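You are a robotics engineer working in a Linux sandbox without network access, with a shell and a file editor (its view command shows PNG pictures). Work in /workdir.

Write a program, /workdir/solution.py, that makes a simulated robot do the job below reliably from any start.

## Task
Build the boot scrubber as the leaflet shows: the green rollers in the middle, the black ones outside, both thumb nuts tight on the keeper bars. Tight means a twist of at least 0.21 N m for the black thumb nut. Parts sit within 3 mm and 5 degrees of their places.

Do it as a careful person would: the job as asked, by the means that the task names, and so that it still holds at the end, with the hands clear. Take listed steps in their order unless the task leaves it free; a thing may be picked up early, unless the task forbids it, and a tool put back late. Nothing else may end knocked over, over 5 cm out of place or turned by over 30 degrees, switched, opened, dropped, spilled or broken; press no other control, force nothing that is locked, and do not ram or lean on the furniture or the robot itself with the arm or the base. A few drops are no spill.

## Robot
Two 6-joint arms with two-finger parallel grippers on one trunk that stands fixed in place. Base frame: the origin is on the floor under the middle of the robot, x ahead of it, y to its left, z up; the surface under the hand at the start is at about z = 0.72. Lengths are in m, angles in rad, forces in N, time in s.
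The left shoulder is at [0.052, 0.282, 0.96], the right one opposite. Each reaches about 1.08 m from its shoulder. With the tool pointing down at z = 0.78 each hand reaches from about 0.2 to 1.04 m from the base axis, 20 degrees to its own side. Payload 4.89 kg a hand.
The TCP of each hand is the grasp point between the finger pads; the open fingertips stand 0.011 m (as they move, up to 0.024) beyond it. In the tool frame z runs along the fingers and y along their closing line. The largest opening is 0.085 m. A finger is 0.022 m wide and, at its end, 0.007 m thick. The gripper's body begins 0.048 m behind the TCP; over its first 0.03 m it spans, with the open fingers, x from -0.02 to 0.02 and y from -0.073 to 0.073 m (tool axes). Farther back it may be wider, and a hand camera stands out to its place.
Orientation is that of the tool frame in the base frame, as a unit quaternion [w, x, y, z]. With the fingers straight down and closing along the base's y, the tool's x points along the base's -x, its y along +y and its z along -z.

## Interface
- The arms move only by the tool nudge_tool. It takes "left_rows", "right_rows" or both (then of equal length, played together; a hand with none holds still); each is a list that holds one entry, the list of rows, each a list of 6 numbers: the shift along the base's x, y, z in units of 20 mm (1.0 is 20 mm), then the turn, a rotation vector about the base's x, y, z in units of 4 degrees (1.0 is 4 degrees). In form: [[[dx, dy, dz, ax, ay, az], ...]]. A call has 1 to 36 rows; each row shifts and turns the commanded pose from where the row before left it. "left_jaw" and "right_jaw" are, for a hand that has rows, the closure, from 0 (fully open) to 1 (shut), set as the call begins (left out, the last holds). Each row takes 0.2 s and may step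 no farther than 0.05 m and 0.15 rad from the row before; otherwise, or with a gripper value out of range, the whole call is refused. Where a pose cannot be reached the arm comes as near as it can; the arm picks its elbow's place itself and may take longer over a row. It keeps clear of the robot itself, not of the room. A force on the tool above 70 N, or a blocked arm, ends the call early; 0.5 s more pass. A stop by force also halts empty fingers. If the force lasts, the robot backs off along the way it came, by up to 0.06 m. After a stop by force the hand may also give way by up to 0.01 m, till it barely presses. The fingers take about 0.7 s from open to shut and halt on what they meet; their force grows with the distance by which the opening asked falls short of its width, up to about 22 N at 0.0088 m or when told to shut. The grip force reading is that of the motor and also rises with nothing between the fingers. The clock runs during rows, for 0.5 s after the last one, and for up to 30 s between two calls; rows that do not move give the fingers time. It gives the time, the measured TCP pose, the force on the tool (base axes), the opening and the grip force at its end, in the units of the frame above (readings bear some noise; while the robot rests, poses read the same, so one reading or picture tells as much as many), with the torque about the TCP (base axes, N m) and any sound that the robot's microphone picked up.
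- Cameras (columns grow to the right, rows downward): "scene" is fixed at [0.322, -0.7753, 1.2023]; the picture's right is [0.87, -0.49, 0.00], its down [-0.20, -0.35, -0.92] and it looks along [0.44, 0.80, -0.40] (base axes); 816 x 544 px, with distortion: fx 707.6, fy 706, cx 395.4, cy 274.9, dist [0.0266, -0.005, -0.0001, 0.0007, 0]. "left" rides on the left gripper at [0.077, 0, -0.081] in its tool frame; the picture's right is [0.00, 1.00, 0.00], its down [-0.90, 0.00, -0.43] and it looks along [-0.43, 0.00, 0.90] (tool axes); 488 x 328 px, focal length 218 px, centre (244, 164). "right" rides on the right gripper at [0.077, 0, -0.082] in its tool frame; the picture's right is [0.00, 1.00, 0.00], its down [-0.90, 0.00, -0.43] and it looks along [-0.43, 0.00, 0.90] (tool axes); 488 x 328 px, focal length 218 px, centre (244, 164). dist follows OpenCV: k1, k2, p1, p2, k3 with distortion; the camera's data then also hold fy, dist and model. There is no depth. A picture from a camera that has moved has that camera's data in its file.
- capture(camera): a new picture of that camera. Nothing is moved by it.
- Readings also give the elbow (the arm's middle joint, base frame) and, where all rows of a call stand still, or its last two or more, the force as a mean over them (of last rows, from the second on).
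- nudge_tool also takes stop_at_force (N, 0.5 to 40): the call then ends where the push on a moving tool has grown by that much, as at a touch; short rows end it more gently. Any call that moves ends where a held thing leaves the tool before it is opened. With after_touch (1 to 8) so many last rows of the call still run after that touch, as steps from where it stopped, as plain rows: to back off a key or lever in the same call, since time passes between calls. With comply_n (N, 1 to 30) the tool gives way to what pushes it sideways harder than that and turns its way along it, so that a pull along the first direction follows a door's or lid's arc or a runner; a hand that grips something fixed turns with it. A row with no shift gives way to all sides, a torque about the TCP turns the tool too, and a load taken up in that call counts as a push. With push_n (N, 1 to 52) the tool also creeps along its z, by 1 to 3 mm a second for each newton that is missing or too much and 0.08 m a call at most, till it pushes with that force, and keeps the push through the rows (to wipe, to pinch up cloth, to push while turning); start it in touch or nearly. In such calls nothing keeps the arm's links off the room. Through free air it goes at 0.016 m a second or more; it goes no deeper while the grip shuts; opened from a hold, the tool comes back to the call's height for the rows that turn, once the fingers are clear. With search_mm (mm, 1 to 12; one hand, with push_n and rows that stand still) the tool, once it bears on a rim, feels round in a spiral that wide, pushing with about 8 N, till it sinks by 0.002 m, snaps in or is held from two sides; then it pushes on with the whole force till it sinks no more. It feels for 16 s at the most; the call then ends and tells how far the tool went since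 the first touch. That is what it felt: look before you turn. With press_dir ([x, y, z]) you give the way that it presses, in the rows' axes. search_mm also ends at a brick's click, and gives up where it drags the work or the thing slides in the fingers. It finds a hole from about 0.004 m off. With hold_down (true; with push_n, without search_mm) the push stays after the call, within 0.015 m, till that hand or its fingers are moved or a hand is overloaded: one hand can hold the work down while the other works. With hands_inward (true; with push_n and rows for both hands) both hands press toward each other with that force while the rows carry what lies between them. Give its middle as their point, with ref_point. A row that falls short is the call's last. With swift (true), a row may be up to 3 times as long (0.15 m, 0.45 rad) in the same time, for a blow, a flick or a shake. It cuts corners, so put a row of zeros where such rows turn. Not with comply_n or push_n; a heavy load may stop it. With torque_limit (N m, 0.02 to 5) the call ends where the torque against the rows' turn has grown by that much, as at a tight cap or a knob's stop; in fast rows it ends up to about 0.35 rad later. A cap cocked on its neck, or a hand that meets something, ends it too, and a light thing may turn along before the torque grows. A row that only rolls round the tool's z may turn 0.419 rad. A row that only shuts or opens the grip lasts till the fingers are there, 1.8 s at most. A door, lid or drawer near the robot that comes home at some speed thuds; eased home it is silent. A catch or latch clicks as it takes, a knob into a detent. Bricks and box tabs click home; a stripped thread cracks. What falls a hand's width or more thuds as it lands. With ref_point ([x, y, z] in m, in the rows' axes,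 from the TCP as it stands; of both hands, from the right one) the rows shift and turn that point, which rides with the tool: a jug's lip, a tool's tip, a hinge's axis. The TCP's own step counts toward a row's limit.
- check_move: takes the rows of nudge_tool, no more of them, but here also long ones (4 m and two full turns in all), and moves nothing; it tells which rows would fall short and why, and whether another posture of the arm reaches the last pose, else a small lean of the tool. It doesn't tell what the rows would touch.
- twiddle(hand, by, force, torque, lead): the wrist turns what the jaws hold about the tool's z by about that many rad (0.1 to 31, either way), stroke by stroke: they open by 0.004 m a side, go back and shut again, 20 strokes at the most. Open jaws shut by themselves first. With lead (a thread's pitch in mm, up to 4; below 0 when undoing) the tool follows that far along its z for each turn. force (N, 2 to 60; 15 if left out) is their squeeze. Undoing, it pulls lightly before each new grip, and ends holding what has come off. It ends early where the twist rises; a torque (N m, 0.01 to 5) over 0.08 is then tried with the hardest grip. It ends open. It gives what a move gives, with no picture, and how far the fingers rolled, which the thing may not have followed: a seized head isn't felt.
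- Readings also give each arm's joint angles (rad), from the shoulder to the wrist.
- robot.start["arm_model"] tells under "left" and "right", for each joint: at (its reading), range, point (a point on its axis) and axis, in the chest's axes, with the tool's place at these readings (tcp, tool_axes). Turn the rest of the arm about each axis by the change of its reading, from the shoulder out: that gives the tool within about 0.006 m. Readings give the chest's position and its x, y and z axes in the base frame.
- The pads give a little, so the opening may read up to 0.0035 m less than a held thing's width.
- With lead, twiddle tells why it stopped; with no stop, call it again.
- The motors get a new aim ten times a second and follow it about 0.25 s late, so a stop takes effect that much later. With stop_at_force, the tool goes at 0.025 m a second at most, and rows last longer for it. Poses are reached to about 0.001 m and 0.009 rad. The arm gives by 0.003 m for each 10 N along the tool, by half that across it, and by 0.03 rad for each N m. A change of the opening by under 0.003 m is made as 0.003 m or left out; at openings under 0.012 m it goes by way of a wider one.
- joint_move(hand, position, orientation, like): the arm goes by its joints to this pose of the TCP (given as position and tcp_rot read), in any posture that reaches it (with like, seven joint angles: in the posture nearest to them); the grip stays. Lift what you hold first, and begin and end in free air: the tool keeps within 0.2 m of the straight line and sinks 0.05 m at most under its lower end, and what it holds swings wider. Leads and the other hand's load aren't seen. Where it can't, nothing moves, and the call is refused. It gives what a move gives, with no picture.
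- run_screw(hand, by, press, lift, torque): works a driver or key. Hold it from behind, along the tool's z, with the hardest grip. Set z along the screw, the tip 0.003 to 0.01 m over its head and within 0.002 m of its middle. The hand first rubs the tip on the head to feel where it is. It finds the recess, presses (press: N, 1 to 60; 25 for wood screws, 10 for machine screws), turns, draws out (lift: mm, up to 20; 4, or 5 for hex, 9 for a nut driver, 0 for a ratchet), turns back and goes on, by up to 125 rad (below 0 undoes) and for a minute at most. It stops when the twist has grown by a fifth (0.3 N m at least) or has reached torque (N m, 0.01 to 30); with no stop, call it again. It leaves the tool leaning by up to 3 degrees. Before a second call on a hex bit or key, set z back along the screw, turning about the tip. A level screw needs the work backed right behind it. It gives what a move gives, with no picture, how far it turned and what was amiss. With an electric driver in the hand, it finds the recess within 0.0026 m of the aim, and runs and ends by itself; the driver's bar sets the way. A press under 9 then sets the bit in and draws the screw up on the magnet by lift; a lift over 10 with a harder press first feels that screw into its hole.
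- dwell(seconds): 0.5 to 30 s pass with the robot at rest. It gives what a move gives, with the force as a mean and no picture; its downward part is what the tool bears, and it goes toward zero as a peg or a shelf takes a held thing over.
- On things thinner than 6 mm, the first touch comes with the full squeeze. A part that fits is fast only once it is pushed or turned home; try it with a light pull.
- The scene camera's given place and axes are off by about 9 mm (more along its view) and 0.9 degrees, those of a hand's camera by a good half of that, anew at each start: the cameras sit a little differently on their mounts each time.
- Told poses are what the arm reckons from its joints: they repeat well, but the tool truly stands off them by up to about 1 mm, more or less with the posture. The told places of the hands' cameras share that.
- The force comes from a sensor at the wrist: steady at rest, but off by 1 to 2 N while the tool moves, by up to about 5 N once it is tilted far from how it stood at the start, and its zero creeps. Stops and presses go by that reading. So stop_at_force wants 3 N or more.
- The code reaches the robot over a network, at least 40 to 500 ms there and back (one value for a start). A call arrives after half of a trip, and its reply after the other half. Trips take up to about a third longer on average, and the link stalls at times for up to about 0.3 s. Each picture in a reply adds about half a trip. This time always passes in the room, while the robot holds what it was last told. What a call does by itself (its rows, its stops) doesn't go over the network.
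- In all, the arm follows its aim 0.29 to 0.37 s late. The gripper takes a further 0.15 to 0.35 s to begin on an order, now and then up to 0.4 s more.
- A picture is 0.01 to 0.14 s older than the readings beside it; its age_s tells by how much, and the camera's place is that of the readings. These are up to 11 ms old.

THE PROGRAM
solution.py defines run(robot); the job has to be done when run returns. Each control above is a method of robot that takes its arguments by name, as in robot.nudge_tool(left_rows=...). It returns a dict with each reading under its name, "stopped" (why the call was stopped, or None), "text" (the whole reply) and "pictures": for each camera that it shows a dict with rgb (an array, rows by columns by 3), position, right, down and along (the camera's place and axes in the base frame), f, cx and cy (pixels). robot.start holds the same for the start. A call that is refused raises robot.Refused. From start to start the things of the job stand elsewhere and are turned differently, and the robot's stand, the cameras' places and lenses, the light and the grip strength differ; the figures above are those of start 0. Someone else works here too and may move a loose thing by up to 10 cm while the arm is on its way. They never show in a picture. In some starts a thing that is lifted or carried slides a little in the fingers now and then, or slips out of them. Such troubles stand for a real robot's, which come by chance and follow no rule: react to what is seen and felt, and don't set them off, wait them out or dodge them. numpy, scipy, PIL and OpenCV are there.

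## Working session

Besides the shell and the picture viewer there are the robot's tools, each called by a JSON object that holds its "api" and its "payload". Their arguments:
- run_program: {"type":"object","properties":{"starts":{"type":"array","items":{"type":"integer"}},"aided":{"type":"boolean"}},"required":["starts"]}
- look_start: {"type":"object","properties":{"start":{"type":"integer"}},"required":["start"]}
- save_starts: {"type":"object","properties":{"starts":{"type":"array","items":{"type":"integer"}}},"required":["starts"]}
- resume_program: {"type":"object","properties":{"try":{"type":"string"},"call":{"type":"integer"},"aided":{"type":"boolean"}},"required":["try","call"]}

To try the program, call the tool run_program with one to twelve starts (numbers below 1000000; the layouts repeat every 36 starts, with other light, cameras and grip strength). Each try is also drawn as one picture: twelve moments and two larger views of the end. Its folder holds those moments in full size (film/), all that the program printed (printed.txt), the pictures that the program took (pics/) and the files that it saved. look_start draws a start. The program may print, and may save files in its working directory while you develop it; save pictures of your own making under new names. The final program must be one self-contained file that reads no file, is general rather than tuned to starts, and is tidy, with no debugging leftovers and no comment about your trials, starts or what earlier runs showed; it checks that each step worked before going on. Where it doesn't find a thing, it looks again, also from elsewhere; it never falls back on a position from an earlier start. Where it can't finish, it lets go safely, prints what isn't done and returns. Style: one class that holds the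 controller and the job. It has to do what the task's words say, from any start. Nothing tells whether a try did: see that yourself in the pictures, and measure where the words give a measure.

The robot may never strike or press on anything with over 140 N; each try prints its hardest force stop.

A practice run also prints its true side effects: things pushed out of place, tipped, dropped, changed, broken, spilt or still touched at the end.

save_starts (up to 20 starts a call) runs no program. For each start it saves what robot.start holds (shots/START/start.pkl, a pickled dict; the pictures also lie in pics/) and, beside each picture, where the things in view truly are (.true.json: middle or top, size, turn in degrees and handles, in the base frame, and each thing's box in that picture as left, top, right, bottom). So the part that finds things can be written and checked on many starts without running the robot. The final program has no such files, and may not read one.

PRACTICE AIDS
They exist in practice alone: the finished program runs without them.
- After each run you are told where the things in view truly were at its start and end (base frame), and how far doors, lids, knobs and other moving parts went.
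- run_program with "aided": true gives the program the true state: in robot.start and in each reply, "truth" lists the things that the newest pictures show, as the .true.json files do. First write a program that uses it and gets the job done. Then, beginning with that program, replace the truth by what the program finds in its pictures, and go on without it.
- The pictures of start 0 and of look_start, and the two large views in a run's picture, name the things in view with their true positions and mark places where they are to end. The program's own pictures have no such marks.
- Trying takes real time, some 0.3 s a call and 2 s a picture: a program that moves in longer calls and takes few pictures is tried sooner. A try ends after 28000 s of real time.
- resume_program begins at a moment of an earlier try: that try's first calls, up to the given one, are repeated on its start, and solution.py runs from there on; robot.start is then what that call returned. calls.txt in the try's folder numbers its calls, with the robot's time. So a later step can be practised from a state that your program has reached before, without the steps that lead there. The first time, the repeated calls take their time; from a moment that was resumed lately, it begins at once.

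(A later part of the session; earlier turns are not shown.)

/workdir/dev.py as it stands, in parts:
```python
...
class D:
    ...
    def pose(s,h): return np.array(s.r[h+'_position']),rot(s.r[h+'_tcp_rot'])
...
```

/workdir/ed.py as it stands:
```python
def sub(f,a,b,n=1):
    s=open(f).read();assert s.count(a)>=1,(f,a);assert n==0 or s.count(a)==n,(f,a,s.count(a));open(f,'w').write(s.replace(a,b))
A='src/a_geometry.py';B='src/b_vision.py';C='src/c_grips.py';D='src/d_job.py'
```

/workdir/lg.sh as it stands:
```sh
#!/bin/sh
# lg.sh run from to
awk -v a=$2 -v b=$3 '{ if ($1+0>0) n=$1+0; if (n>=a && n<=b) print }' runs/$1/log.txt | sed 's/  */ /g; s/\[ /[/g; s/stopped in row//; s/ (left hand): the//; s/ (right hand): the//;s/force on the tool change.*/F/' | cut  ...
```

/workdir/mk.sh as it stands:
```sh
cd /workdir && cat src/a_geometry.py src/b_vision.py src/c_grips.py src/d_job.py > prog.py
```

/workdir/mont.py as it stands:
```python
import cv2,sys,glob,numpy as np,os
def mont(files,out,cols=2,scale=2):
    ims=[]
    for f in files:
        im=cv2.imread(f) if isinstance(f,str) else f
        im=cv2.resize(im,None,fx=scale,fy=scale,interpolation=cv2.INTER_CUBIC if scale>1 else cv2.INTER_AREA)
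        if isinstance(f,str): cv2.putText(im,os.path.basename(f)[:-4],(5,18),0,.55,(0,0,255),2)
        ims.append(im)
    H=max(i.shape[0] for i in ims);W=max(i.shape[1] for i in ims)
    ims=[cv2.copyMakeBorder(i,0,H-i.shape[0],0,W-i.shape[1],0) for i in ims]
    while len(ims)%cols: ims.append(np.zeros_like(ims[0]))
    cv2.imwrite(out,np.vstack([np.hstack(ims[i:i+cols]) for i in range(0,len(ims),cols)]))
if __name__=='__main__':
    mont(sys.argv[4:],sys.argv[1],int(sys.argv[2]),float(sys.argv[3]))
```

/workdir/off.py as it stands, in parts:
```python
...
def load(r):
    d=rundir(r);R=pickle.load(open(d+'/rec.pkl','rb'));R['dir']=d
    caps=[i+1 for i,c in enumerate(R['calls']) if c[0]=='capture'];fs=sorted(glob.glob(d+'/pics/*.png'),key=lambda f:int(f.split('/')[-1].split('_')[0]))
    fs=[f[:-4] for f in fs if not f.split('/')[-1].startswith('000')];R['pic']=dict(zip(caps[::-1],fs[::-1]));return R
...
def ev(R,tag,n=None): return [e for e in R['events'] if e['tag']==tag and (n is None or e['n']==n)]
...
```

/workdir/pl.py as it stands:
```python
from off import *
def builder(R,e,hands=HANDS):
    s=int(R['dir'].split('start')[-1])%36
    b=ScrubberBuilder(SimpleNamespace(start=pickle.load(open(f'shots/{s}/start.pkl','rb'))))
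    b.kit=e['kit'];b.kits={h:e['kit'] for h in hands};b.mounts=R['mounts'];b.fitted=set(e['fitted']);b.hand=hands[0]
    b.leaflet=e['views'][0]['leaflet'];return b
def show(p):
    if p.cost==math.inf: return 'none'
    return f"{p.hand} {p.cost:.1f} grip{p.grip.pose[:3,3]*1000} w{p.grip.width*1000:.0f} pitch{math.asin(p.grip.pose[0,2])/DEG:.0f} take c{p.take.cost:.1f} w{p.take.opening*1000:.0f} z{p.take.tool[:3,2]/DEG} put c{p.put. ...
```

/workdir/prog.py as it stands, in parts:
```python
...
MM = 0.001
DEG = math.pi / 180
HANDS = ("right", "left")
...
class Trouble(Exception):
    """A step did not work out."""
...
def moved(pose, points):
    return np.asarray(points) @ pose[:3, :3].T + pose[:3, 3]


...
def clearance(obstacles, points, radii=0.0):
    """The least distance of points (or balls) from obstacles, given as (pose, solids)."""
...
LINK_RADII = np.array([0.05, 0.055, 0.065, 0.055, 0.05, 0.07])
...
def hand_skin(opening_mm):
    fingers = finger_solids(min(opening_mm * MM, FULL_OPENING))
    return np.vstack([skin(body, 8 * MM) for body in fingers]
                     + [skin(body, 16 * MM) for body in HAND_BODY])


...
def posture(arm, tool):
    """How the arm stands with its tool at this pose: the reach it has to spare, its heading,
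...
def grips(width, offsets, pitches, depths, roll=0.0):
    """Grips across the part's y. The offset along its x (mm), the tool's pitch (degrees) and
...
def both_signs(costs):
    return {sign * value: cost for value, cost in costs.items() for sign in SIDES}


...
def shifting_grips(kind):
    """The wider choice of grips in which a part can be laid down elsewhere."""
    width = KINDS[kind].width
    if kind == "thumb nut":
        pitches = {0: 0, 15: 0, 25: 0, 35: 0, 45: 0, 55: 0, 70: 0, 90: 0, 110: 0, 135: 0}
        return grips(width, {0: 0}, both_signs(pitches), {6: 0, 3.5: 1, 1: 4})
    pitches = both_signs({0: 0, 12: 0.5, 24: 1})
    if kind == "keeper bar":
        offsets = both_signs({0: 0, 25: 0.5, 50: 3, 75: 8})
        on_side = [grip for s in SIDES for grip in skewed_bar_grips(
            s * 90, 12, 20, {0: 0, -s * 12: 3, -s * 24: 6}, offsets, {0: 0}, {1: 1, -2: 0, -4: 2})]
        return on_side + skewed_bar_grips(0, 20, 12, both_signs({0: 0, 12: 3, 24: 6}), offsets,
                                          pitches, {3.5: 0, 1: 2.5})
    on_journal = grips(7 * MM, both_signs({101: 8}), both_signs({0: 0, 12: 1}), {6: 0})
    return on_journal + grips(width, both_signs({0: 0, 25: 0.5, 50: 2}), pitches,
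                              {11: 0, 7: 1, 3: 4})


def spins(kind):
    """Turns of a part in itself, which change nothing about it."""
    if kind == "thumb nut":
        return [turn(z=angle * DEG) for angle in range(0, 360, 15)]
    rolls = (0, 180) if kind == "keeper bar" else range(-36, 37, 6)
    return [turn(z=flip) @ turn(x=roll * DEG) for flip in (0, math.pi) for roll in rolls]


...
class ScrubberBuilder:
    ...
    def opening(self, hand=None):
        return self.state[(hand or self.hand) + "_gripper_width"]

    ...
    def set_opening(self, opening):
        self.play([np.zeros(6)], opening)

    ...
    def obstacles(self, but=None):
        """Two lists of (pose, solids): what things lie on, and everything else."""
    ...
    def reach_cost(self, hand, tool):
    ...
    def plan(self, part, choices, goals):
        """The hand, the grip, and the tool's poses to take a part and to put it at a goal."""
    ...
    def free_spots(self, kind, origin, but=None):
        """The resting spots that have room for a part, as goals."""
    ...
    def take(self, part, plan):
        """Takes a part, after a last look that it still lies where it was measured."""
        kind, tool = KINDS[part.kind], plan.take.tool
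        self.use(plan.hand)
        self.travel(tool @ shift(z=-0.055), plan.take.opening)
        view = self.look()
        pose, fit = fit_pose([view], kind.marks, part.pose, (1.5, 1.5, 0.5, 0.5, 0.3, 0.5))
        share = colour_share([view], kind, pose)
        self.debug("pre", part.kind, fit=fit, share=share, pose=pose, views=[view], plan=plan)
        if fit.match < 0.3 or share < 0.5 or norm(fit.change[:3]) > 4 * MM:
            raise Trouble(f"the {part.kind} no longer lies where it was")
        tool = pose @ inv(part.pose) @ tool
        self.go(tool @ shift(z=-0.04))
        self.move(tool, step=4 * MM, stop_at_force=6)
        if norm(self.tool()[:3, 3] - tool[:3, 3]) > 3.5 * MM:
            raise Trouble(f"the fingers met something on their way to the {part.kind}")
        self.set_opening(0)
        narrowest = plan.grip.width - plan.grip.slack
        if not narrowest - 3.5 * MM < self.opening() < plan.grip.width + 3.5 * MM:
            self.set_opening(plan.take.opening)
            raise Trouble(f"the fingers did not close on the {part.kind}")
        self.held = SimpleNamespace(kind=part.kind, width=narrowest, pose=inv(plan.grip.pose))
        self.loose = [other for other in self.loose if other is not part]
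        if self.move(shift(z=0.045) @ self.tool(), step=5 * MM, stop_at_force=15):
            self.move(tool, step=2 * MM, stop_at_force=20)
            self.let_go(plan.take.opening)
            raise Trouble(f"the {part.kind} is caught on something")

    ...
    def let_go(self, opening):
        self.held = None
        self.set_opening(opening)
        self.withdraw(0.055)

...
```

{"api": "run_program", "payload": {"starts": [2,23,31], "aided": true}}

```text
start 2: the program ran to its end; ended at 2122 s after 902 calls; force stops 0; side effects: none; picture: runs/018_start2/film.png
truly, at the start (base frame, m): black brush roller middle [0.873, 0.156, 0.754], turned 0.0 degrees; green brush roller middle [1.035, 0.073, 0.738], turned -89.0 degrees; green brush roller middle [0.873, -0.176, 0.754], turned 0.0 degrees; black brush roller middle [0.873, -0.238, 0.754], turned 0.0 degrees; yellow keeper bar middle [0.79, 0.303, 0.738], turned -76.0 degrees; yellow keeper bar middle [0.873, -0.3, 0.738], turned -90.0 degrees; black thumb nut middle [0.938, 0.364, 0.74], turned 180.0 degrees; black thumb nut middle [0.908, -0.381, 0.74], turned -88.0 degrees; boot scrubber frame middle [0.873, -0.01, 0.763], turned -90.0 degrees; boot scrubber kit board middle [0.863, -0.01, 0.739], turned -90.0 degrees; blue work t-shirt middle [0.955, 0.502, 0.774], its own corners (two of the hem, then the upper outer ends) [[0.994, 0.581, 0.722], [0.953, 0.537, 0.721], [0.901, 0.586, 0.746], [0.937, 0.58, 0.721]], the middle of its top edge [0.947, 0.486, 0.813], 10% lying open
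truly, at the end (base frame, m): black brush roller middle [0.873, 0.156, 0.754], turned 0.0 degrees; green brush roller middle [1.099, 0.085, 0.739], turned -87.0 degrees; green brush roller middle [0.901, -0.011, 0.763], turned 90.0 degrees; black brush roller middle [0.873, -0.238, 0.754], turned 0.0 degrees; yellow keeper bar middle [0.79, 0.303, 0.738], turned -76.0 degrees; yellow keeper bar middle [0.873, -0.3, 0.738], turned -90.0 degrees; black thumb nut middle [0.938, 0.364, 0.74], turned 180.0 degrees; black thumb nut middle [0.908, -0.381, 0.74], turned -88.0 degrees
['71 >> Trying again: the fingers did not close on the green roller.', '136 >> Trying again: no grip reaches the green roller.', '164 >> Trying again: no grip reaches the green roller.', '192 >> Trying again: no grip reaches the green roller.', '221 >> Trying again: no grip reaches the green roller.', '250 >> Trying again: no grip reaches the green roller.'] 1 {}

start 23: the program ran to its end; ended at 1111 s after 370 calls; force stops 0; side effects: none; picture: runs/018_start23/film.png
truly, at the start (base frame, m): black brush roller middle [0.472, 0.551, 0.754], turned 45.0 degrees; green brush roller middle [0.428, 0.595, 0.754], turned 45.0 degrees; green brush roller middle [0.706, 0.316, 0.754], turned 45.0 degrees; black brush roller middle [0.75, 0.272, 0.754], turned 45.0 degrees; yellow keeper bar middle [0.303, 0.589, 0.738], turned -47.0 degrees; yellow keeper bar middle [0.794, 0.228, 0.738], turned -45.0 degrees; black thumb nut middle [0.463, 0.767, 0.73], turned 139.0 degrees; black thumb nut middle [0.911, 0.247, 0.74], turned -132.0 degrees; boot scrubber frame middle [0.589, 0.433, 0.763], turned -45.0 degrees; boot scrubber kit board middle [0.582, 0.426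, 0.739], turned -45.0 degrees
truly, at the end (base frame, m): black brush roller middle [0.648, 0.492, 0.763], turned -45.0 degrees; green brush roller middle [0.569, 0.414, 0.763], turned -45.0 degrees; green brush roller middle [0.608, 0.453, 0.763], turned -45.0 degrees; black brush roller middle [0.529, 0.374, 0.763], turned -45.0 degrees; yellow keeper bar middle [0.517, 0.504, 0.774], turned -45.0 degrees; yellow keeper bar middle [0.659, 0.363, 0.774], turned -45.0 degrees; black thumb nut middle [0.518, 0.504, 0.788], turned 85.0 degrees; black thumb nut middle [0.66, 0.363, 0.788], turned -156.0 degrees; boot scrubber frame middle [0.589, 0.434, 0.763], turned -45.0 degrees; boot scrubber kit board middle [0.582, 0.426, 0.739], turned -45.0 degrees
['259 >> A thumb nut was laid handier.', '370 >> Built; both thumb nuts bore 0.28 N m.'] 8 {'l': 0.28, 'r': 0.28}

start 31: the program ran to its end; ended at 1206 s after 477 calls; force stops 0; side effects: none; picture: runs/018_start31/film.png
truly, at the start (base frame, m): black brush roller middle [0.823, 0.156, 0.754], turned 0.0 degrees; green brush roller middle [0.865, 0.258, 0.75], turned 14.0 degrees; green brush roller middle [0.823, -0.176, 0.754], turned 0.0 degrees; black brush roller middle [0.823, -0.238, 0.754], turned 0.0 degrees; yellow keeper bar middle [0.988, 0.071, 0.73], turned -5.0 degrees; yellow keeper bar middle [0.823, -0.3, 0.738], turned -90.0 degrees; black thumb nut middle [0.938, 0.331, 0.74], turned 89.0 degrees; black thumb nut middle [0.844, -0.37, 0.74], turned 69.0 degrees; blue work t-shirt middle [0.905, 0.502, 0.774], its own corners (two of the hem, then the upper outer ends) [[0.944, 0.581, 0.722], [0.903, 0.537, 0.721], [0.851, 0.586, 0.746], [0.887, 0.58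, 0.721]], the middle of its top edge [0.897, 0.486, 0.813], 10% lying open; boot scrubber frame middle [0.823, -0.01, 0.763], turned -90.0 degrees; boot scrubber kit board middle [0.813, -0.01, 0.739], turned -90.0 degrees
truly, at the end (base frame, m): black brush roller middle [0.908, -0.011, 0.763], turned -90.0 degrees; green brush roller middle [0.851, -0.011, 0.763], turned -90.0 degrees; green brush roller middle [0.795, -0.011, 0.763], turned 90.0 degrees; black brush roller middle [0.739, -0.011, 0.763], turned 90.0 degrees; yellow keeper bar middle [0.823, 0.09, 0.774], turned -90.0 degrees; yellow keeper bar middle [0.823, -0.11, 0.774], turned -90.0 degrees; black thumb nut middle [0.823, 0.09, 0.788], turned 47.0 degrees; black thumb nut middle [0.823, -0.11, 0.788], turned 46.0 degrees
['222 >> A keeper bar was laid handier.', '267 >> Trying again: the fingers met something on their way to the keeper bar.', '304 >> Trying again: the keeper bar slipped out of the fingers.', '477 >> Built; both thumb nuts bore 0.28 N m.'] 8 {'l': 0.28, 'r': 0.28}
```

```bash
cd /workdir && sh lg.sh 018_start2 55 137; python3 sm.py 018_start23 018_start31; python3 - <<'E'
from off import *
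R=load('018_start2')
for i in range(63,73):
    n,k,r,t=R['calls'][i];h='left';print(i+1,n,k,np.array(r.get(h+'_position',[0]))*1000,r.get(h+'_gripper_width'),r.get(h+'_contact_force'),r.get('stopped'),[(t['centre']) for t in r.get('truth') or [] if 'green' in t['name'] and t['centre'][0]>.95])
E
```

```text
 57 t109 r leaflet score 1.45 [254. 60.] -2
 57 t109 r survey gr[162 83 7]s1.12m0.81; gr[-0 -166 22]s1.04m0.85; bl[0 166 22]s0.96m0.84; bl[-0 -228 21]s0.87m0.84; ke[-83 313 6]s1.18m0.84; ke[1 -290 5]s1.14m0.91; th[65 375 10]s0.91m0.91
 63 t130 r inspect green roller m0.69 n137 d[-0.2 -0. 0. ][-3.7 0. 0.1] share 0.87 err[0.9 -1.5 -2. ] dyaw 0.6
 67 t146 l pre green roller m0.56 n40 d[-1.5 -0.1 0.1][-0. -0.1 -0.1] share 0.93 err[1.1 -3. -1.9] dyaw 0.5
 plan 22.7 grip[-104.8 0. 18.1] pitch12 take c5.8 w12 lean26 put c7.4 w16 lean12 None
 71 >> Trying again: the fingers did not close on the green roller.
 81 t177 l follow m0.93 n426 d[-0. -0.2 -0.2][0. 0. -0.] err[-0.2 -0.1 -0. ] -0.08
 94 t201 r survey gr[226 95 9]s1.04m0.88; gr[-0 -166 23]s1.04m0.85; bl[-0 166 22]s0.97m0.85; bl[-1 -228 21]s0.90m0.83; ke[-83 313 6]s1.18m0.84; ke[1 -290 4]s1.14m0.92; th[65 374 11]s0.88m0.91
100 t218 r inspect green roller m0.82 n128 d[-0. -0. -0.2][-6.2 0.1 0. ] share 0.76 err[-0.3 0. -1.1] dyaw 0.0
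103 t226 r pre green roller m0.83 n71 d[0.6 0.1 -0.1][0. -0. 0.1] share 0.91 err[0.3 0.2 -1.1] dyaw 0.1
 plan 3.4 grip[-24.1 0. 11.9] pitch10 take c0.3 w53 lean10 put c2.2 w46 lean10 far green roller
112 t244 r held green roller m0.84 n72 d[-0.4 0.2 -0.1][0. -0.1 -0.1] err[-0.7 1.2 -1.2] dyaw 0.1 other 0.84 [-0.3 0.2 -0.2] -0 start err[-0.5 1.6 -1.1] dyaw 0.2
112 t244 r follow m0.90 n116 d[-0.2 0.1 -0.5][0. 0. 0.2] err[-0.4 0.2 -1.1] 0.09
117 t252 r entry far green roller
118 t256 r insert green roller h-0.3 F[0.0, 0.3, 1.5] T[-0.01, -0.05, 0.01] w36.4 g25.7  13 F
118 t256 r seated far green roller
129 t279 r follow m0.94 n416 d[0.1 -0. 0.3][0. 0. -0.1] err[-0.3 0.2 -0.7] -0.02
129 t279 r sits far green roller m0.76 n165 d[-0.3 -0.8 -0.9][0.2 -0.2 0.2] share 0.86 err[0.5 0.9 -1.6] dyaw 0.2
136 t301 l inspect green roller m0.73 n121 d[-0.4 -0. -0. ][-14.1 -0.1 0.1] share 0.85 err[0.2 -0.6 0.1] dyaw 0.0
136 >> Trying again: no grip reaches the green roller.
== runs/018_start23
259 >> A thumb nut was laid handier.
350 t909 l sits right thumb nut m0.93 n95 d[0.3 -0.6 0.1][0.1 -0.3 0. ] share 0.52 err[-0.4 -0.4 -0.3] tilt 0/0
369 t1107 l sits right thumb nut m0.82 n93 d[0.4 -0.5 0.2][0.2 -0.2 -0. ] share 0.51 err[-0.5 -0.4 -0.2] tilt 0/0
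== runs/018_start31
plan 6.4 grip[-36. 0. 12.1] pitch0 take c0.0 w53 lean0 put c5.5 w42 lean6 far black roller
plan 21.0 grip[-50. 24.1 10.7] pitch0 take c3.5 w29 lean24 put c8.0 w28 lean24 None
222 >> A keeper bar was laid handier.
267 >> Trying again: the fingers met something on their way to the keeper bar.
304 >> Trying again: the keeper bar slipped out of the fingers.
64 nudge_tool {'right_jaw': 0.0} [ 450.6  310.5 1029.5] 0.0853 [-0.2, -0.2, 0.1] None [[1.035, 0.073, 0.738]]
65 nudge_tool {'left_jaw': 0.8591549295774648} [1002.2  184.2  806. ] 0.012 [-0.7, 0.0, -0.4] None [[1.035, 0.073, 0.738]]
66 dwell {'seconds': 0.5} [1002.2  184.5  807. ] 0.012 [-0.7, -0.1, -0.3] None [[1.035, 0.073, 0.738]]
67 capture {'camera': 'left'} [0] None None None [[1.035, 0.073, 0.738]]
68 nudge_tool {} [1010.6  180.   791.1] 0.012 [-0.5, 0.4, -0.2] None [[1.035, 0.073, 0.738]]
69 nudge_tool {'stop_at_force': 6} [1025.6  174.2  756.9] 0.0128 [-0.2, 0.5, 2.3] None [[1.035, 0.072, 0.739]]
70 nudge_tool {'left_jaw': 1.0} [1025.5  174.3  756.4] 0.0128 [-0.1, 0.8, 0.6] None [[1.035, 0.072, 0.739]]
71 nudge_tool {'left_jaw': 0.8591549295774648} [1025.5  174.2  756.4] 0.0128 [-0.2, 0.6, -0.1] None [[1.035, 0.072, 0.738]]
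72 nudge_tool {} [1005.3  182.9  801.1] 0.0128 [-0.4, 0.3, -0.5] None [[1.023, 0.085, 0.758]]
73 nudge_tool {'left_jaw': 0.0} [828.9   7.3 910.7] 0.0853 [0.1, -0.1, -0.3] None [[1.099, 0.085, 0.739]]
```

```bash
cd /workdir && sh lg.sh 018_start31 205 345 | grep -v sits | cut -c1-170; cat > cl.py <<'E'
from off import *
R=load(sys.argv[1]);key=sys.argv[4] if len(sys.argv)>4 else None;last=None
for i in range(int(sys.argv[2])-1,int(sys.argv[3])):
    n,k,r,t=R['calls'][i]
    if n=='capture':
        print(i+1,n,k['camera'],[(np.round(np.array(t['centre'])*1000).astype(int).tolist(),t['yaw'],t['tilt']) for t in r.get('truth') or [] if key and key in t['name']]);continue
    h=min(HANDS,key=lambda h:r[h+'_position'][2])
    print(i+1,n,{a:(round(b,2) if isinstance(b,float) else b) for a,b in k.items()},h[0],np.array(r[h+'_position'])*1000,'w%.1f'%(r[h+'_gripper_width']*1000),r[h+'_contact_force'],(r.get('stopped') or '')[:70],r.get('sounds') or r.get('sound') or '')
E
python3 cl.py 018_start31 262 268 bar
```

```text
208 t382 r inspect keeper bar m0.92 n329 d[-0.1 0.3 -1.1][6.4 0.1 0.3] share 0.76 err[-0.6 0.4 0.9] dyaw -0.2 tilt 90/90
212 t395 l pre keeper bar m0.89 n144 d[0.1 -0.3 0.6][0.3 -0. 0.2] share 0.57 err[-0. 0.4 0.7] dyaw -0.2 tilt 90/90
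 plan 21.0 grip[-50. 24.1 10.7] pitch0 take c3.5 w29 lean24 put c8.0 w28 lean24 None
222 >> A keeper bar was laid handier.
228 t430 l inspect keeper bar m0.89 n368 d[0. -0.2 0.1][-2.7 0.1 -0. ] share 0.84 err[-0. 0.3 -0.1] dyaw -0.3 tilt 0/180
231 t437 l pre keeper bar m0.98 n205 d[0.3 0.1 -0.3][0. 0.1 0.1] share 0.91 err[0.3 0.3 -0.4] dyaw -0.2 tilt 0/180
 plan 0.7 grip[0. 0. 20.8] pitch0 take c0.0 w36 lean0 put c0.7 w29 lean0 left keeper bar
238 t448 l held keeper bar m0.92 n114 d[0.3 0. 0.5][0. -0.2 0.1] err[0.6 -0. -1. ] dyaw -0.1 tilt 0/180 other 0.92 [0.3 0. 0.4] -0 start err[0.3 -0. -1.4] dyaw -0.2 tilt 
238 t448 l follow m0.87 n66 d[0.1 0. -0.2][0. 0. 0.] err[0.3 -0.2 -0.2] 0.04
243 t454 l entry left keeper bar
244 t460 l insert keeper bar h-0.7 F[-0.3, -0.6, 2.0] T[0.05, -0.37, 0.0] w20.0 g40.2 
244 t460 l seated left keeper bar
255 t478 l follow m0.93 n325 d[-0.3 -0.1 0. ][0. 0. -0.] err[0.1 -0.3 -0.2] -0.01
262 t494 r inspect keeper bar m0.81 n378 d[-0.1 -0.7 0.1][-11. -0.1 0. ] share 0.86 err[-0.2 -0.8 -0.9] dyaw -0.1 tilt 0/0
265 t502 r pre keeper bar m0.98 n203 d[0.3 0.4 0.1][-0. -0. 0.] share 0.91 err[0.2 -0.3 -0.8] dyaw -0.0 tilt 0/0
 plan 0.6 grip[0. 0. 20.8] pitch0 take c0.0 w36 lean0 put c0.6 w29 lean0 right keeper bar
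267 >> Trying again: the fingers met something on their way to the keeper bar.
277 t523 r follow m0.91 n341 d[0. -0.1 -0.2][0. 0. -0.] err[-0. -0.5 -0.3] -0.14
290 t542 l survey ke[-16 -263 6]s1.17m0.94; th[116 342 9]s1.05m0.99; th[21 -360 10]s0.67m0.99
297 t561 r inspect keeper bar m0.81 n376 d[-0. -0.4 0.2][-6.5 -0. 0. ] share 0.88 err[0.4 -0.1 -0.8] dyaw 0.1 tilt 0/0
300 t568 r pre keeper bar m0.97 n203 d[0.2 0.3 0.1][-0. -0. 0.] share 0.89 err[0.6 0.2 -0.7] dyaw 0.1 tilt 0/0
 plan 0.5 grip[0. 0. 20.8] pitch0 take c0.0 w36 lean0 put c0.5 w29 lean0 right keeper bar
304 >> Trying again: the keeper bar slipped out of the fingers.
314 t592 r follow m0.90 n340 d[-0.1 -0.1 0. ][0. 0. -0.] err[-0.1 -0.5 -0.3] -0.15
327 t611 l survey ke[-16 -263 5]s1.18m0.93; th[116 342 10]s1.03m0.99; th[21 -360 10]s0.65m0.99
334 t629 r inspect keeper bar m0.84 n378 d[-0. -0.5 0.2][-6.9 -0. 0. ] share 0.85 err[0.3 -0. -0.8] dyaw -0.0 tilt 0/0
337 t636 r pre keeper bar m0.98 n203 d[0.1 0.3 0.2][-0. -0.1 -0. ] share 0.90 err[0.4 0.3 -0.6] dyaw -0.0 tilt 0/0
 plan 0.5 grip[0. 0. 20.8] pitch0 take c0.0 w36 lean0 put c0.5 w29 lean0 right keeper bar
344 t647 r held keeper bar m0.90 n105 d[-0.2 0.2 0.6][-0. -0.4 0.1] err[-0.3 0.2 -0.5] dyaw 0.1 tilt 0/0 other 0.90 [-0.2 0.2 0.7] -0 start err[-0.1 0. -1.1] dyaw -0.1 ti
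344 t647 r follow m0.86 n66 d[0.3 -0.1 -0. ][0. 0. 0.1] err[0.1 -0.6 -0.3] -0.10
262 capture right [([823, 90, 774], -90.0, 180), ([823, -300, 738], -90.0, 0)]
263 nudge_tool {'right_jaw': 0.58} r [ 823.6 -301.3  812.9] w35.6 [-0.9, 0.3, 0.5]  
264 dwell {'seconds': 0.5} r [ 823.6 -301.3  813. ] w35.6 [-0.8, 0.2, 0.2]  
265 capture right [([823, 90, 774], -90.0, 180), ([823, -300, 738], -90.0, 0)]
266 nudge_tool {} r [ 822.4 -300.8  797.2] w35.6 [-0.5, 0.5, 0.5]  
267 nudge_tool {'stop_at_force': 6} r [ 824.1 -301.4  767.1] w35.6 [-0.8, -0.3, 1.3] stopped in row 10 (right hand): the force on the tool changed by as mu 
268 nudge_tool {} r [ 823.5 -300.9  817.6] w35.6 [-0.8, 0.2, -0.1]  
```

```bash
cd /workdir && python3 - <<'E'
from ed import *
sub(C,'''    on_journal = grips(7 * MM, both_signs({101: 8}), both_signs({0: 0, 12: 1}), {6: 0})
''','''    on_journal = [grip for roll in (0, -30, 30) for grip in grips(
        7 * MM, both_signs({106: 8 + abs(roll) / 10}), both_signs({0: 0, 12: 2}), {6: 0}, roll * DEG)]
''')
sub(D,'''            self.set_opening(plan.take.opening)
            raise Trouble(f"the fingers did not close''','''            self.let_go(max(plan.take.opening, self.opening() + 8 * MM))
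            raise Trouble(f"the fingers did not close''')
E
sh mk.sh; cat > t7.py <<'E'
from pl import *
import time,copy
R=load('018_start2');kind='green roller'
for e in [e for e in ev(R,'inspect') if e['n'] in (63,136)]:
    b=builder(R,e)
    for k,v in e.get('snap',{}).items(): setattr(b,k,copy.deepcopy(v))
    part=min(b.loose,key=lambda p:norm(p.pose[:3,3]-e['pose'][:3,3]))
    t=time.process_time();p=b.plan(part,shifting_grips(kind),b.free_spots(kind,part.pose[:3,3],part));print(show(p),time.process_time()-t)
    if p.cost<99: print((inv(b.kit)@p.put.note[0])[:3,3].round(3)*1000,p.grip.slack)
P=e['pose'];ground,others=b.obstacles(part);print((inv(b.kit)@b.leaflet)[:3,3])
rows=[]
for g in shifting_grips(kind):
    for h in HANDS:
        for sp in spins(kind):
            T=P@sp@g.pose
            st=posture(b.arms[h],T)
            if st.spare<.005: continue
            pts=moved(T,hand_skin(round(g.width*1000+5)))
            rows.append((st.spare*1000,h,(T[:3,3]*1000).round(),(T[:3,2]/DEG).round(),st.roll,b.reach_cost(h,T),clearance(ground,pts)*1000,clearance(others,pts)*1000,clearance(ground+others,st.links,LINK_RADII)*1000))
rows.sort(key=lambda r:-min(r[6:]))
for r in rows[:12]: print('%.0f %s %s %s roll %.1f reach %.1f ground %.1f others %.1f links %.0f'%r)
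E
python3 t7.py
```

```text
left 23.5 grip[-106.     0.    18.5] w7 pitch0 take c8.7 w17 z[ 23.2   2.6 -52.3] put c6.3 w16 lean0 None 1.519474529
[  0. 228.  35.] 0.0
none 0.7872607140000001
[ 0.3  0.1 -0. ]
11 left [1080.  189.  753.] [ 42.   3. -38.] roll 1.7 reach inf ground 2.2 others -3.8 links 20
11 left [1080.  189.  753.] [ 42.   3. -38.] roll -1.5 reach inf ground 2.2 others -3.8 links 20
14 left [1081.  193.  754.] [ 38.  -9. -42.] roll 1.6 reach 6.3 ground 6.4 others 3.4 links -5
14 left [1081.  193.  754.] [ 38.  -9. -42.] roll -1.5 reach 6.2 ground 6.4 others 3.4 links -5
22 left [1080.  193.  753.] [ 42.  -9. -38.] roll 1.6 reach 7.2 ground -0.8 others -5.4 links -0
22 left [1080.  193.  753.] [ 42.  -9. -38.] roll -1.5 reach 7.2 ground -0.8 others -5.4 links -0
25 left [1079.  193.  751.] [ 46.  -9. -33.] roll 1.6 reach 8.5 ground -5.8 others -7.7 links 5
25 left [1079.  193.  751.] [ 46.  -9. -33.] roll -1.5 reach 8.5 ground -5.8 others -7.7 links 5
15 left [1079.  189.  751.] [ 46.   3. -34.] roll -1.5 reach 8.8 ground -4.6 others -7.8 links -7
15 left [1079.  189.  751.] [ 46.   3. -34.] roll 1.7 reach 8.9 ground -4.6 others -7.8 links -7
25 left [1078.  193.  750.] [ 49.  -9. -28.] roll 1.6 reach 10.2 ground -8.1 others -1.6 links -15
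25 left [1078.  193.  750.] [ 49.  -9. -28.] roll -1.5 reach 10.2 ground -8.1 others -1.6 links -15
```

{"api": "run_program", "payload": {"starts": [2,4,7,13,22,24,30,32,35,11], "aided": true}}

```text
start 2: the program ran to its end; ended at 1241 s after 427 calls; force stops 0; side effects: none; picture: runs/019_start2/film.png
truly, at the start (base frame, m): black brush roller middle [0.873, 0.156, 0.754], turned 0.0 degrees; green brush roller middle [1.035, 0.073, 0.738], turned -89.0 degrees; green brush roller middle [0.873, -0.176, 0.754], turned 0.0 degrees; black brush roller middle [0.873, -0.238, 0.754], turned 0.0 degrees; yellow keeper bar middle [0.79, 0.303, 0.738], turned -76.0 degrees; yellow keeper bar middle [0.873, -0.3, 0.738], turned -90.0 degrees; black thumb nut middle [0.938, 0.364, 0.74], turned 180.0 degrees; black thumb nut middle [0.908, -0.381, 0.74], turned -88.0 degrees; boot scrubber frame middle [0.873, -0.01, 0.763], turned -90.0 degrees; boot scrubber kit board middle [0.863, -0.01, 0.739], turned -90.0 degrees; blue work t-shirt middle [0.955, 0.502, 0.774], its own corners (two of the hem, then the upper outer ends) [[0.994, 0.581, 0.722], [0.953, 0.537, 0.721], [0.901, 0.586, 0.746], [0.937, 0.58, 0.721]], the middle of its top edge [0.947, 0.486, 0.813], 10% lying open
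truly, at the end (base frame, m): black brush roller middle [0.789, -0.01, 0.763], turned -90.0 degrees; green brush roller middle [0.901, -0.01, 0.763], turned -90.0 degrees; green brush roller middle [0.845, -0.01, 0.763], turned 90.0 degrees; black brush roller middle [0.957, -0.01, 0.763], turned 90.0 degrees; yellow keeper bar middle [0.872, 0.09, 0.774], turned -90.0 degrees; yellow keeper bar middle [0.873, -0.11, 0.774], turned -90.0 degrees; black thumb nut middle [0.873, 0.09, 0.788], turned 79.0 degrees; black thumb nut middle [0.873, -0.11, 0.788], turned -101.0 degrees
['77 >> A green roller was laid handier.', '427 >> Built; both thumb nuts bore 0.28 N m.'] 8 {'l': 0.28, 'r': 0.28}

start 4: the program ran to its end; ended at 1189 s after 423 calls; force stops 0; side effects: none; picture: runs/019_start4/film.png
truly, at the start (base frame, m): black brush roller middle [0.723, 0.106, 0.754], turned 0.0 degrees; green brush roller middle [0.723, 0.168, 0.754], turned 0.0 degrees; green brush roller middle [0.723, -0.226, 0.754], turned 0.0 degrees; black brush roller middle [0.723, -0.288, 0.754], turned 0.0 degrees; yellow keeper bar middle [0.682, 0.271, 0.738], turned 103.0 degrees; yellow keeper bar middle [0.723, -0.35, 0.738], turned -90.0 degrees; black thumb nut middle [0.842, 0.326, 0.73], turned -100.0 degrees; black thumb nut middle [0.823, -0.458, 0.728], turned -154.0 degrees; boot scrubber frame middle [0.723, -0.06, 0.763], turned -90.0 degrees; boot scrubber kit board middle [0.713, -0.06, 0.739], turned -90.0 degrees; blue work t-shirt middle [0.805, 0.452, 0.774], its own corners (two of the hem, then the upper outer ends) [[0.844, 0.531, 0.722], [0.803, 0.488, 0.721], [0.751, 0.536, 0.746], [0.787, 0.53, 0.721]], the middle of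 its top edge [0.797, 0.436, 0.813], 10% lying open; boot scrubber leaflet middle [1.008, -0.011, 0.853], turned -100.0 degrees
truly, at the end (base frame, m): black brush roller middle [0.804, -0.06, 0.763], turned 90.0 degrees; green brush roller middle [0.693, -0.06, 0.763], turned 90.0 degrees; green brush roller middle [0.749, -0.059, 0.763], turned 90.0 degrees; black brush roller middle [0.637, -0.061, 0.763], turned 90.0 degrees; yellow keeper bar middle [0.72, 0.04, 0.774], turned 90.0 degrees; yellow keeper bar middle [0.722, -0.16, 0.774], turned -90.0 degrees; black thumb nut middle [0.72, 0.04, 0.788], turned 129.0 degrees; black thumb nut middle [0.721, -0.16, 0.788], turned -113.0 degrees
['289 >> A thumb nut was laid handier.', '423 >> Built; both thumb nuts bore 0.28 N m.'] 8 {'l': 0.28, 'r': 0.28}

start 7: the program ran to its end; ended at 1165 s after 459 calls; force stops 0; side effects: none; picture: runs/019_start7/film.png
truly, at the start (base frame, m): black brush roller middle [0.723, 0.156, 0.754], turned 0.0 degrees; green brush roller middle [0.723, 0.218, 0.754], turned 0.0 degrees; green brush roller middle [0.878, -0.47, 0.739], turned 7.0 degrees; black brush roller middle [0.723, -0.238, 0.754], turned 0.0 degrees; yellow keeper bar middle [0.723, 0.28, 0.738], turned -90.0 degrees; yellow keeper bar middle [0.734, -0.288, 0.738], turned 89.0 degrees; black thumb nut middle [0.857, 0.325, 0.74], turned 44.0 degrees; black thumb nut middle [0.724, -0.421, 0.728], turned -48.0 degrees; boot scrubber frame middle [0.723, -0.01, 0.763], turned -90.0 degrees; boot scrubber kit board middle [0.713, -0.01, 0.739], turned -90.0 degrees; blue work t-shirt middle [0.805, 0.502, 0.774], its own corners (two of the hem, then the upper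 outer ends) [[0.844, 0.581, 0.722], [0.803, 0.538, 0.721], [0.751, 0.586, 0.746], [0.787, 0.58, 0.721]], the middle of its top edge [0.797, 0.486, 0.813], 10% lying open
truly, at the end (base frame, m): black brush roller middle [0.638, -0.011, 0.763], turned 90.0 degrees; green brush roller middle [0.751, -0.01, 0.763], turned -90.0 degrees; green brush roller middle [0.694, -0.01, 0.763], turned 90.0 degrees; black brush roller middle [0.807, -0.012, 0.763], turned 90.0 degrees; yellow keeper bar middle [0.722, 0.09, 0.774], turned -90.0 degrees; yellow keeper bar middle [0.723, -0.11, 0.774], turned 90.0 degrees; black thumb nut middle [0.723, 0.09, 0.788], turned 7.0 degrees; black thumb nut middle [0.722, -0.11, 0.788], turned -24.0 degrees
['459 >> Built; both thumb nuts bore 0.28 N m.'] 8 {'l': 0.28, 'r': 0.28}

start 13: the program ran to its end; ended at 1077 s after 401 calls; force stops 0; side effects: none; picture: runs/019_start13/film.png
truly, at the start (base frame, m): black brush roller middle [0.773, 0.106, 0.754], turned 0.0 degrees; green brush roller middle [0.773, 0.168, 0.754], turned 0.0 degrees; green brush roller middle [0.773, -0.226, 0.754], turned 0.0 degrees; black brush roller middle [0.773, -0.288, 0.754], turned 0.0 degrees; yellow keeper bar middle [0.71, 0.298, 0.738], turned -94.0 degrees; yellow keeper bar middle [0.83, -0.353, 0.738], turned 94.0 degrees; black thumb nut middle [0.922, 0.235, 0.73], turned -96.0 degrees; black thumb nut middle [0.856, -0.426, 0.74], turned -32.0 degrees; boot scrubber frame middle [0.773, -0.06, 0.763], turned -90.0 degrees; boot scrubber kit board middle [0.763, -0.06, 0.739], turned -90.0 degrees; blue work t-shirt middle [0.855, 0.452, 0.774], its own corners (two of the hem, then the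 upper outer ends) [[0.894, 0.531, 0.722], [0.853, 0.487, 0.721], [0.801, 0.536, 0.746], [0.837, 0.53, 0.721]], the middle of its top edge [0.847, 0.436, 0.813], 10% lying open
truly, at the end (base frame, m): black brush roller middle [0.857, -0.061, 0.763], turned 90.0 degrees; green brush roller middle [0.744, -0.059, 0.763], turned -90.0 degrees; green brush roller middle [0.801, -0.061, 0.763], turned 90.0 degrees; black brush roller middle [0.689, -0.061, 0.763], turned 90.0 degrees; yellow keeper bar middle [0.772, 0.039, 0.774], turned -90.0 degrees; yellow keeper bar middle [0.772, -0.161, 0.774], turned 90.0 degrees; black thumb nut middle [0.773, 0.04, 0.788], turned -118.0 degrees; black thumb nut middle [0.773, -0.16, 0.788], turned -26.0 degrees
['289 >> A thumb nut was laid handier.', '401 >> Built; both thumb nuts bore 0.28 N m.'] 8 {'l': 0.28, 'r': 0.28}

start 22: the program ran to its end; ended at 2742 s after 1055 calls; force stops 0; side effects: none; picture: runs/019_start22/film.png
truly, at the start (base frame, m): black brush roller middle [0.723, 0.206, 0.754], turned 0.0 degrees; green brush roller middle [0.723, 0.268, 0.754], turned 0.0 degrees; green brush roller middle [0.723, -0.126, 0.754], turned 0.0 degrees; black brush roller middle [0.723, -0.188, 0.754], turned 0.0 degrees; yellow keeper bar middle [0.753, 0.371, 0.738], turned -109.0 degrees; yellow keeper bar middle [0.723, -0.25, 0.738], turned -90.0 degrees; black thumb nut middle [0.877, 0.26, 0.728], turned -61.0 degrees; black thumb nut middle [0.733, -0.345, 0.733], turned -156.0 degrees; boot scrubber frame middle [0.723, 0.04, 0.763], turned -90.0 degrees; boot scrubber kit board middle [0.713, 0.04, 0.739], turned -90.0 degrees; blue work t-shirt middle [0.805,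 0.552, 0.774], its own corners (two of the hem, then the upper outer ends) [[0.844, 0.631, 0.722], [0.803, 0.588, 0.721], [0.751, 0.636, 0.746], [0.787, 0.63, 0.721]], the middle of its top edge [0.797, 0.536, 0.813], 10% lying open
truly, at the end (base frame, m): black brush roller middle [0.807, 0.04, 0.763], turned -90.0 degrees; green brush roller middle [0.695, 0.04, 0.763], turned -90.0 degrees; green brush roller middle [0.75, 0.039, 0.763], turned 90.0 degrees; black brush roller middle [0.638, 0.039, 0.763], turned 90.0 degrees; yellow keeper bar middle [0.722, 0.14, 0.774], turned -90.0 degrees; yellow keeper bar middle [0.722, -0.06, 0.774], turned -90.0 degrees; black thumb nut middle [0.722, 0.14, 0.788], turned -106.0 degrees; black thumb nut middle [0.723, -0.06, 0.788], turned -51.0 degrees
['471 >> Trying again: no loose thumb nut is to be seen.', '666 >> Trying again: no loose thumb nut is to be seen.', '844 >> Trying again: no loose thumb nut is to be seen.', '999 >> A thumb nut was laid handier.', '1055 >> Built; both thumb nuts bore 0.28 N m.'] 8 {'l': 0.28, 'r': 0.28}

start 24: the program ran to its end; ended at 1282 s after 424 calls; force stops 0; side effects: none; picture: runs/019_start24/film.png
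truly, at the start (base frame, m): black brush roller middle [0.823, 0.106, 0.754], turned 0.0 degrees; green brush roller middle [0.823, 0.168, 0.754], turned 0.0 degrees; green brush roller middle [0.823, -0.226, 0.754], turned 0.0 degrees; black brush roller middle [0.823, -0.288, 0.754], turned 0.0 degrees; yellow keeper bar middle [0.823, 0.23, 0.738], turned -90.0 degrees; yellow keeper bar middle [0.823, -0.35, 0.738], turned -90.0 degrees; black thumb nut middle [0.847, 0.278, 0.74], turned 122.0 degrees; black thumb nut middle [0.769, -0.444, 0.734], turned -9.0 degrees; boot scrubber frame middle [0.823, -0.06, 0.763], turned -90.0 degrees; boot scrubber kit board middle [0.813, -0.06, 0.739], turned -90.0 degrees
truly, at the end (base frame, m): black brush roller middle [0.907, -0.059, 0.763], turned 90.0 degrees; green brush roller middle [0.795, -0.06, 0.763], turned -90.0 degrees; green brush roller middle [0.851, -0.06, 0.763], turned 90.0 degrees; black brush roller middle [0.738, -0.061, 0.763], turned 90.0 degrees; yellow keeper bar middle [0.766, 0.039, 0.774], turned -90.0 degrees; yellow keeper bar middle [0.822, -0.161, 0.774], turned -90.0 degrees; black thumb nut middle [0.823, 0.04, 0.788], turned 79.0 degrees; black thumb nut middle [0.823, -0.16, 0.788], turned 43.0 degrees
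['368 >> A thumb nut was laid handier.', '424 >> Built; both thumb nuts bore 0.28 N m.'] 8 {'l': 0.28, 'r': 0.28}

start 30: the program ran to its end; ended at 1195 s after 474 calls; force stops 0; side effects: none; picture: runs/019_start30/film.png
truly, at the start (base frame, m): black brush roller middle [0.773, 0.106, 0.754], turned 0.0 degrees; green brush roller middle [0.773, 0.168, 0.754], turned 0.0 degrees; green brush roller middle [0.933, -0.26, 0.739], turned 88.0 degrees; black brush roller middle [0.773, -0.288, 0.754], turned 0.0 degrees; yellow keeper bar middle [0.747, 0.227, 0.738], turned -96.0 degrees; yellow keeper bar middle [0.773, -0.35, 0.738], turned -90.0 degrees; black thumb nut middle [0.841, 0.302, 0.74], turned 48.0 degrees; black thumb nut middle [0.78, -0.48, 0.728], turned -91.0 degrees; boot scrubber frame middle [0.773, -0.06, 0.763], turned -90.0 degrees; boot scrubber kit board middle [0.763, -0.06, 0.739], turned -90.0 degrees; blue work t-shirt middle [0.855, 0.452, 0.774], its own corners (two of the hem, then the upper outer ends) [[0.894, 0.531, 0.722], [0.853, 0.487, 0.721], [0.801, 0.536, 0.746], [0.837, 0.53, 0.721]], the middle of its top edge [0.847, 0.436, 0.813], 10% lying open
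truly, at the end (base frame, m): black brush roller middle [0.688, -0.06, 0.763], turned 90.0 degrees; green brush roller middle [0.745, -0.061, 0.763], turned 90.0 degrees; green brush roller middle [0.8, -0.06, 0.763], turned 90.0 degrees; black brush roller middle [0.857, -0.06, 0.763], turned 90.0 degrees; yellow keeper bar middle [0.772, 0.04, 0.774], turned -90.0 degrees; yellow keeper bar middle [0.773, -0.16, 0.774], turned -90.0 degrees; black thumb nut middle [0.773, 0.04, 0.788], turned 16.0 degrees; black thumb nut middle [0.773, -0.16, 0.788], turned -83.0 degrees
['285 >> Trying again: the fingers did not close on the thumb nut.', '474 >> Built; both thumb nuts bore 0.28 N m.'] 8 {'l': 0.28, 'r': 0.28}

start 32: the program ran to its end; ended at 1203 s after 457 calls; force stops 0; side effects: none; picture: runs/019_start32/film.png
truly, at the start (base frame, m): black brush roller middle [0.773, 0.106, 0.754], turned 0.0 degrees; green brush roller middle [0.773, 0.168, 0.754], turned 0.0 degrees; green brush roller middle [0.773, -0.226, 0.754], turned 0.0 degrees; black brush roller middle [0.773, -0.288, 0.754], turned 0.0 degrees; yellow keeper bar middle [0.773, 0.23, 0.738], turned -90.0 degrees; yellow keeper bar middle [0.773, -0.35, 0.738], turned -90.0 degrees; black thumb nut middle [0.752, 0.33, 0.734], turned 178.0 degrees; black thumb nut middle [0.804, -0.419, 0.74], turned 24.0 degrees; blue work t-shirt middle [0.855, 0.452, 0.774], its own corners (two of the hem, then the upper outer ends) [[0.894, 0.531, 0.722], [0.853, 0.487, 0.721], [0.801, 0.536, 0.746], [0.837, 0.53, 0.721]], the middle of its top edge [0.847, 0.436, 0.813], 10% lying open; boot scrubber frame middle [0.773, -0.06, 0.763], turned -90.0 degrees; boot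 scrubber kit board middle [0.763, -0.06, 0.739], turned -90.0 degrees
truly, at the end (base frame, m): black brush roller middle [0.857, -0.061, 0.763], turned 90.0 degrees; green brush roller middle [0.745, -0.061, 0.763], turned -90.0 degrees; green brush roller middle [0.801, -0.061, 0.763], turned 90.0 degrees; black brush roller middle [0.689, -0.061, 0.763], turned 90.0 degrees; yellow keeper bar middle [0.773, 0.039, 0.774], turned -90.0 degrees; yellow keeper bar middle [0.772, -0.161, 0.774], turned -90.0 degrees; black thumb nut middle [0.773, 0.04, 0.788], turned 127.0 degrees; black thumb nut middle [0.773, -0.16, 0.788], turned 32.0 degrees
['279 >> Trying again: no grip reaches the thumb nut.', '325 >> A thumb nut was laid handier.', '345 >> A thumb nut was laid handier.', '457 >> Built; both thumb nuts bore 0.28 N m.'] 8 {'l': 0.28, 'r': 0.28}

start 35: the program ran to its end; ended at 1112 s after 413 calls; force stops 0; side effects: none; picture: runs/019_start35/film.png
truly, at the start (base frame, m): black brush roller middle [0.823, 0.206, 0.754], turned 0.0 degrees; green brush roller middle [0.823, 0.268, 0.754], turned 0.0 degrees; green brush roller middle [0.823, -0.126, 0.754], turned 0.0 degrees; black brush roller middle [0.823, -0.188, 0.754], turned 0.0 degrees; yellow keeper bar middle [0.907, 0.383, 0.738], turned -78.0 degrees; yellow keeper bar middle [0.902, -0.256, 0.738], turned 91.0 degrees; black thumb nut middle [0.98, 0.251, 0.728], turned 140.0 degrees; black thumb nut middle [0.82, -0.349, 0.73], turned -13.0 degrees; boot scrubber frame middle [0.823, 0.04, 0.763], turned -90.0 degrees; boot scrubber kit board middle [0.813, 0.04, 0.739], turned -90.0 degrees
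truly, at the end (base frame, m): black brush roller middle [0.908, 0.039, 0.763], turned -90.0 degrees; green brush roller middle [0.795, 0.039, 0.763], turned -90.0 degrees; green brush roller middle [0.851, 0.039, 0.763], turned 90.0 degrees; black brush roller middle [0.739, 0.04, 0.763], turned 90.0 degrees; yellow keeper bar middle [0.823, 0.139, 0.774], turned -90.0 degrees; yellow keeper bar middle [0.823, -0.06, 0.774], turned 90.0 degrees; black thumb nut middle [0.823, 0.14, 0.788], turned 114.0 degrees; black thumb nut middle [0.823, -0.06, 0.788], turned -16.0 degrees
['357 >> A thumb nut was laid handier.', '413 >> Built; both thumb nuts bore 0.28 N m.'] 8 {'l': 0.28, 'r': 0.28}

start 11: the program ran to its end; ended at 1132 s after 405 calls; force stops 0; side effects: none; picture: runs/019_start11/film.png
truly, at the start (base frame, m): black brush roller middle [0.823, 0.156, 0.754], turned 0.0 degrees; green brush roller middle [0.823, 0.218, 0.754], turned 0.0 degrees; green brush roller middle [0.823, -0.176, 0.754], turned 0.0 degrees; black brush roller middle [0.823, -0.238, 0.754], turned 0.0 degrees; yellow keeper bar middle [0.935, 0.265, 0.738], turned -91.0 degrees; yellow keeper bar middle [0.823, -0.3, 0.738], turned -90.0 degrees; black thumb nut middle [0.869, 0.361, 0.74], turned 25.0 degrees; black thumb nut middle [0.852, -0.344, 0.74], turned 48.0 degrees; blue work t-shirt middle [0.905, 0.502, 0.774], its own corners (two of the hem, then the upper outer ends) [[0.944, 0.581, 0.722], [0.903, 0.537, 0.721], [0.851, 0.586, 0.746], [0.887, 0.58, 0.721]], the middle of its top edge [0.897, 0.486, 0.813], 10% lying open
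truly, at the end (base frame, m): black brush roller middle [0.906, -0.009, 0.763], turned 90.0 degrees; green brush roller middle [0.795, -0.01, 0.763], turned -90.0 degrees; green brush roller middle [0.85, -0.011, 0.763], turned 90.0 degrees; black brush roller middle [0.738, -0.01, 0.763], turned 90.0 degrees; yellow keeper bar middle [0.822, 0.09, 0.774], turned -90.0 degrees; yellow keeper bar middle [0.822, -0.111, 0.774], turned -90.0 degrees; black thumb nut middle [0.823, 0.09, 0.788], turned -54.0 degrees; black thumb nut middle [0.823, -0.11, 0.788], turned 36.0 degrees
['405 >> Built; both thumb nuts bore 0.28 N m.'] 8 {'l': 0.28, 'r': 0.28}
```

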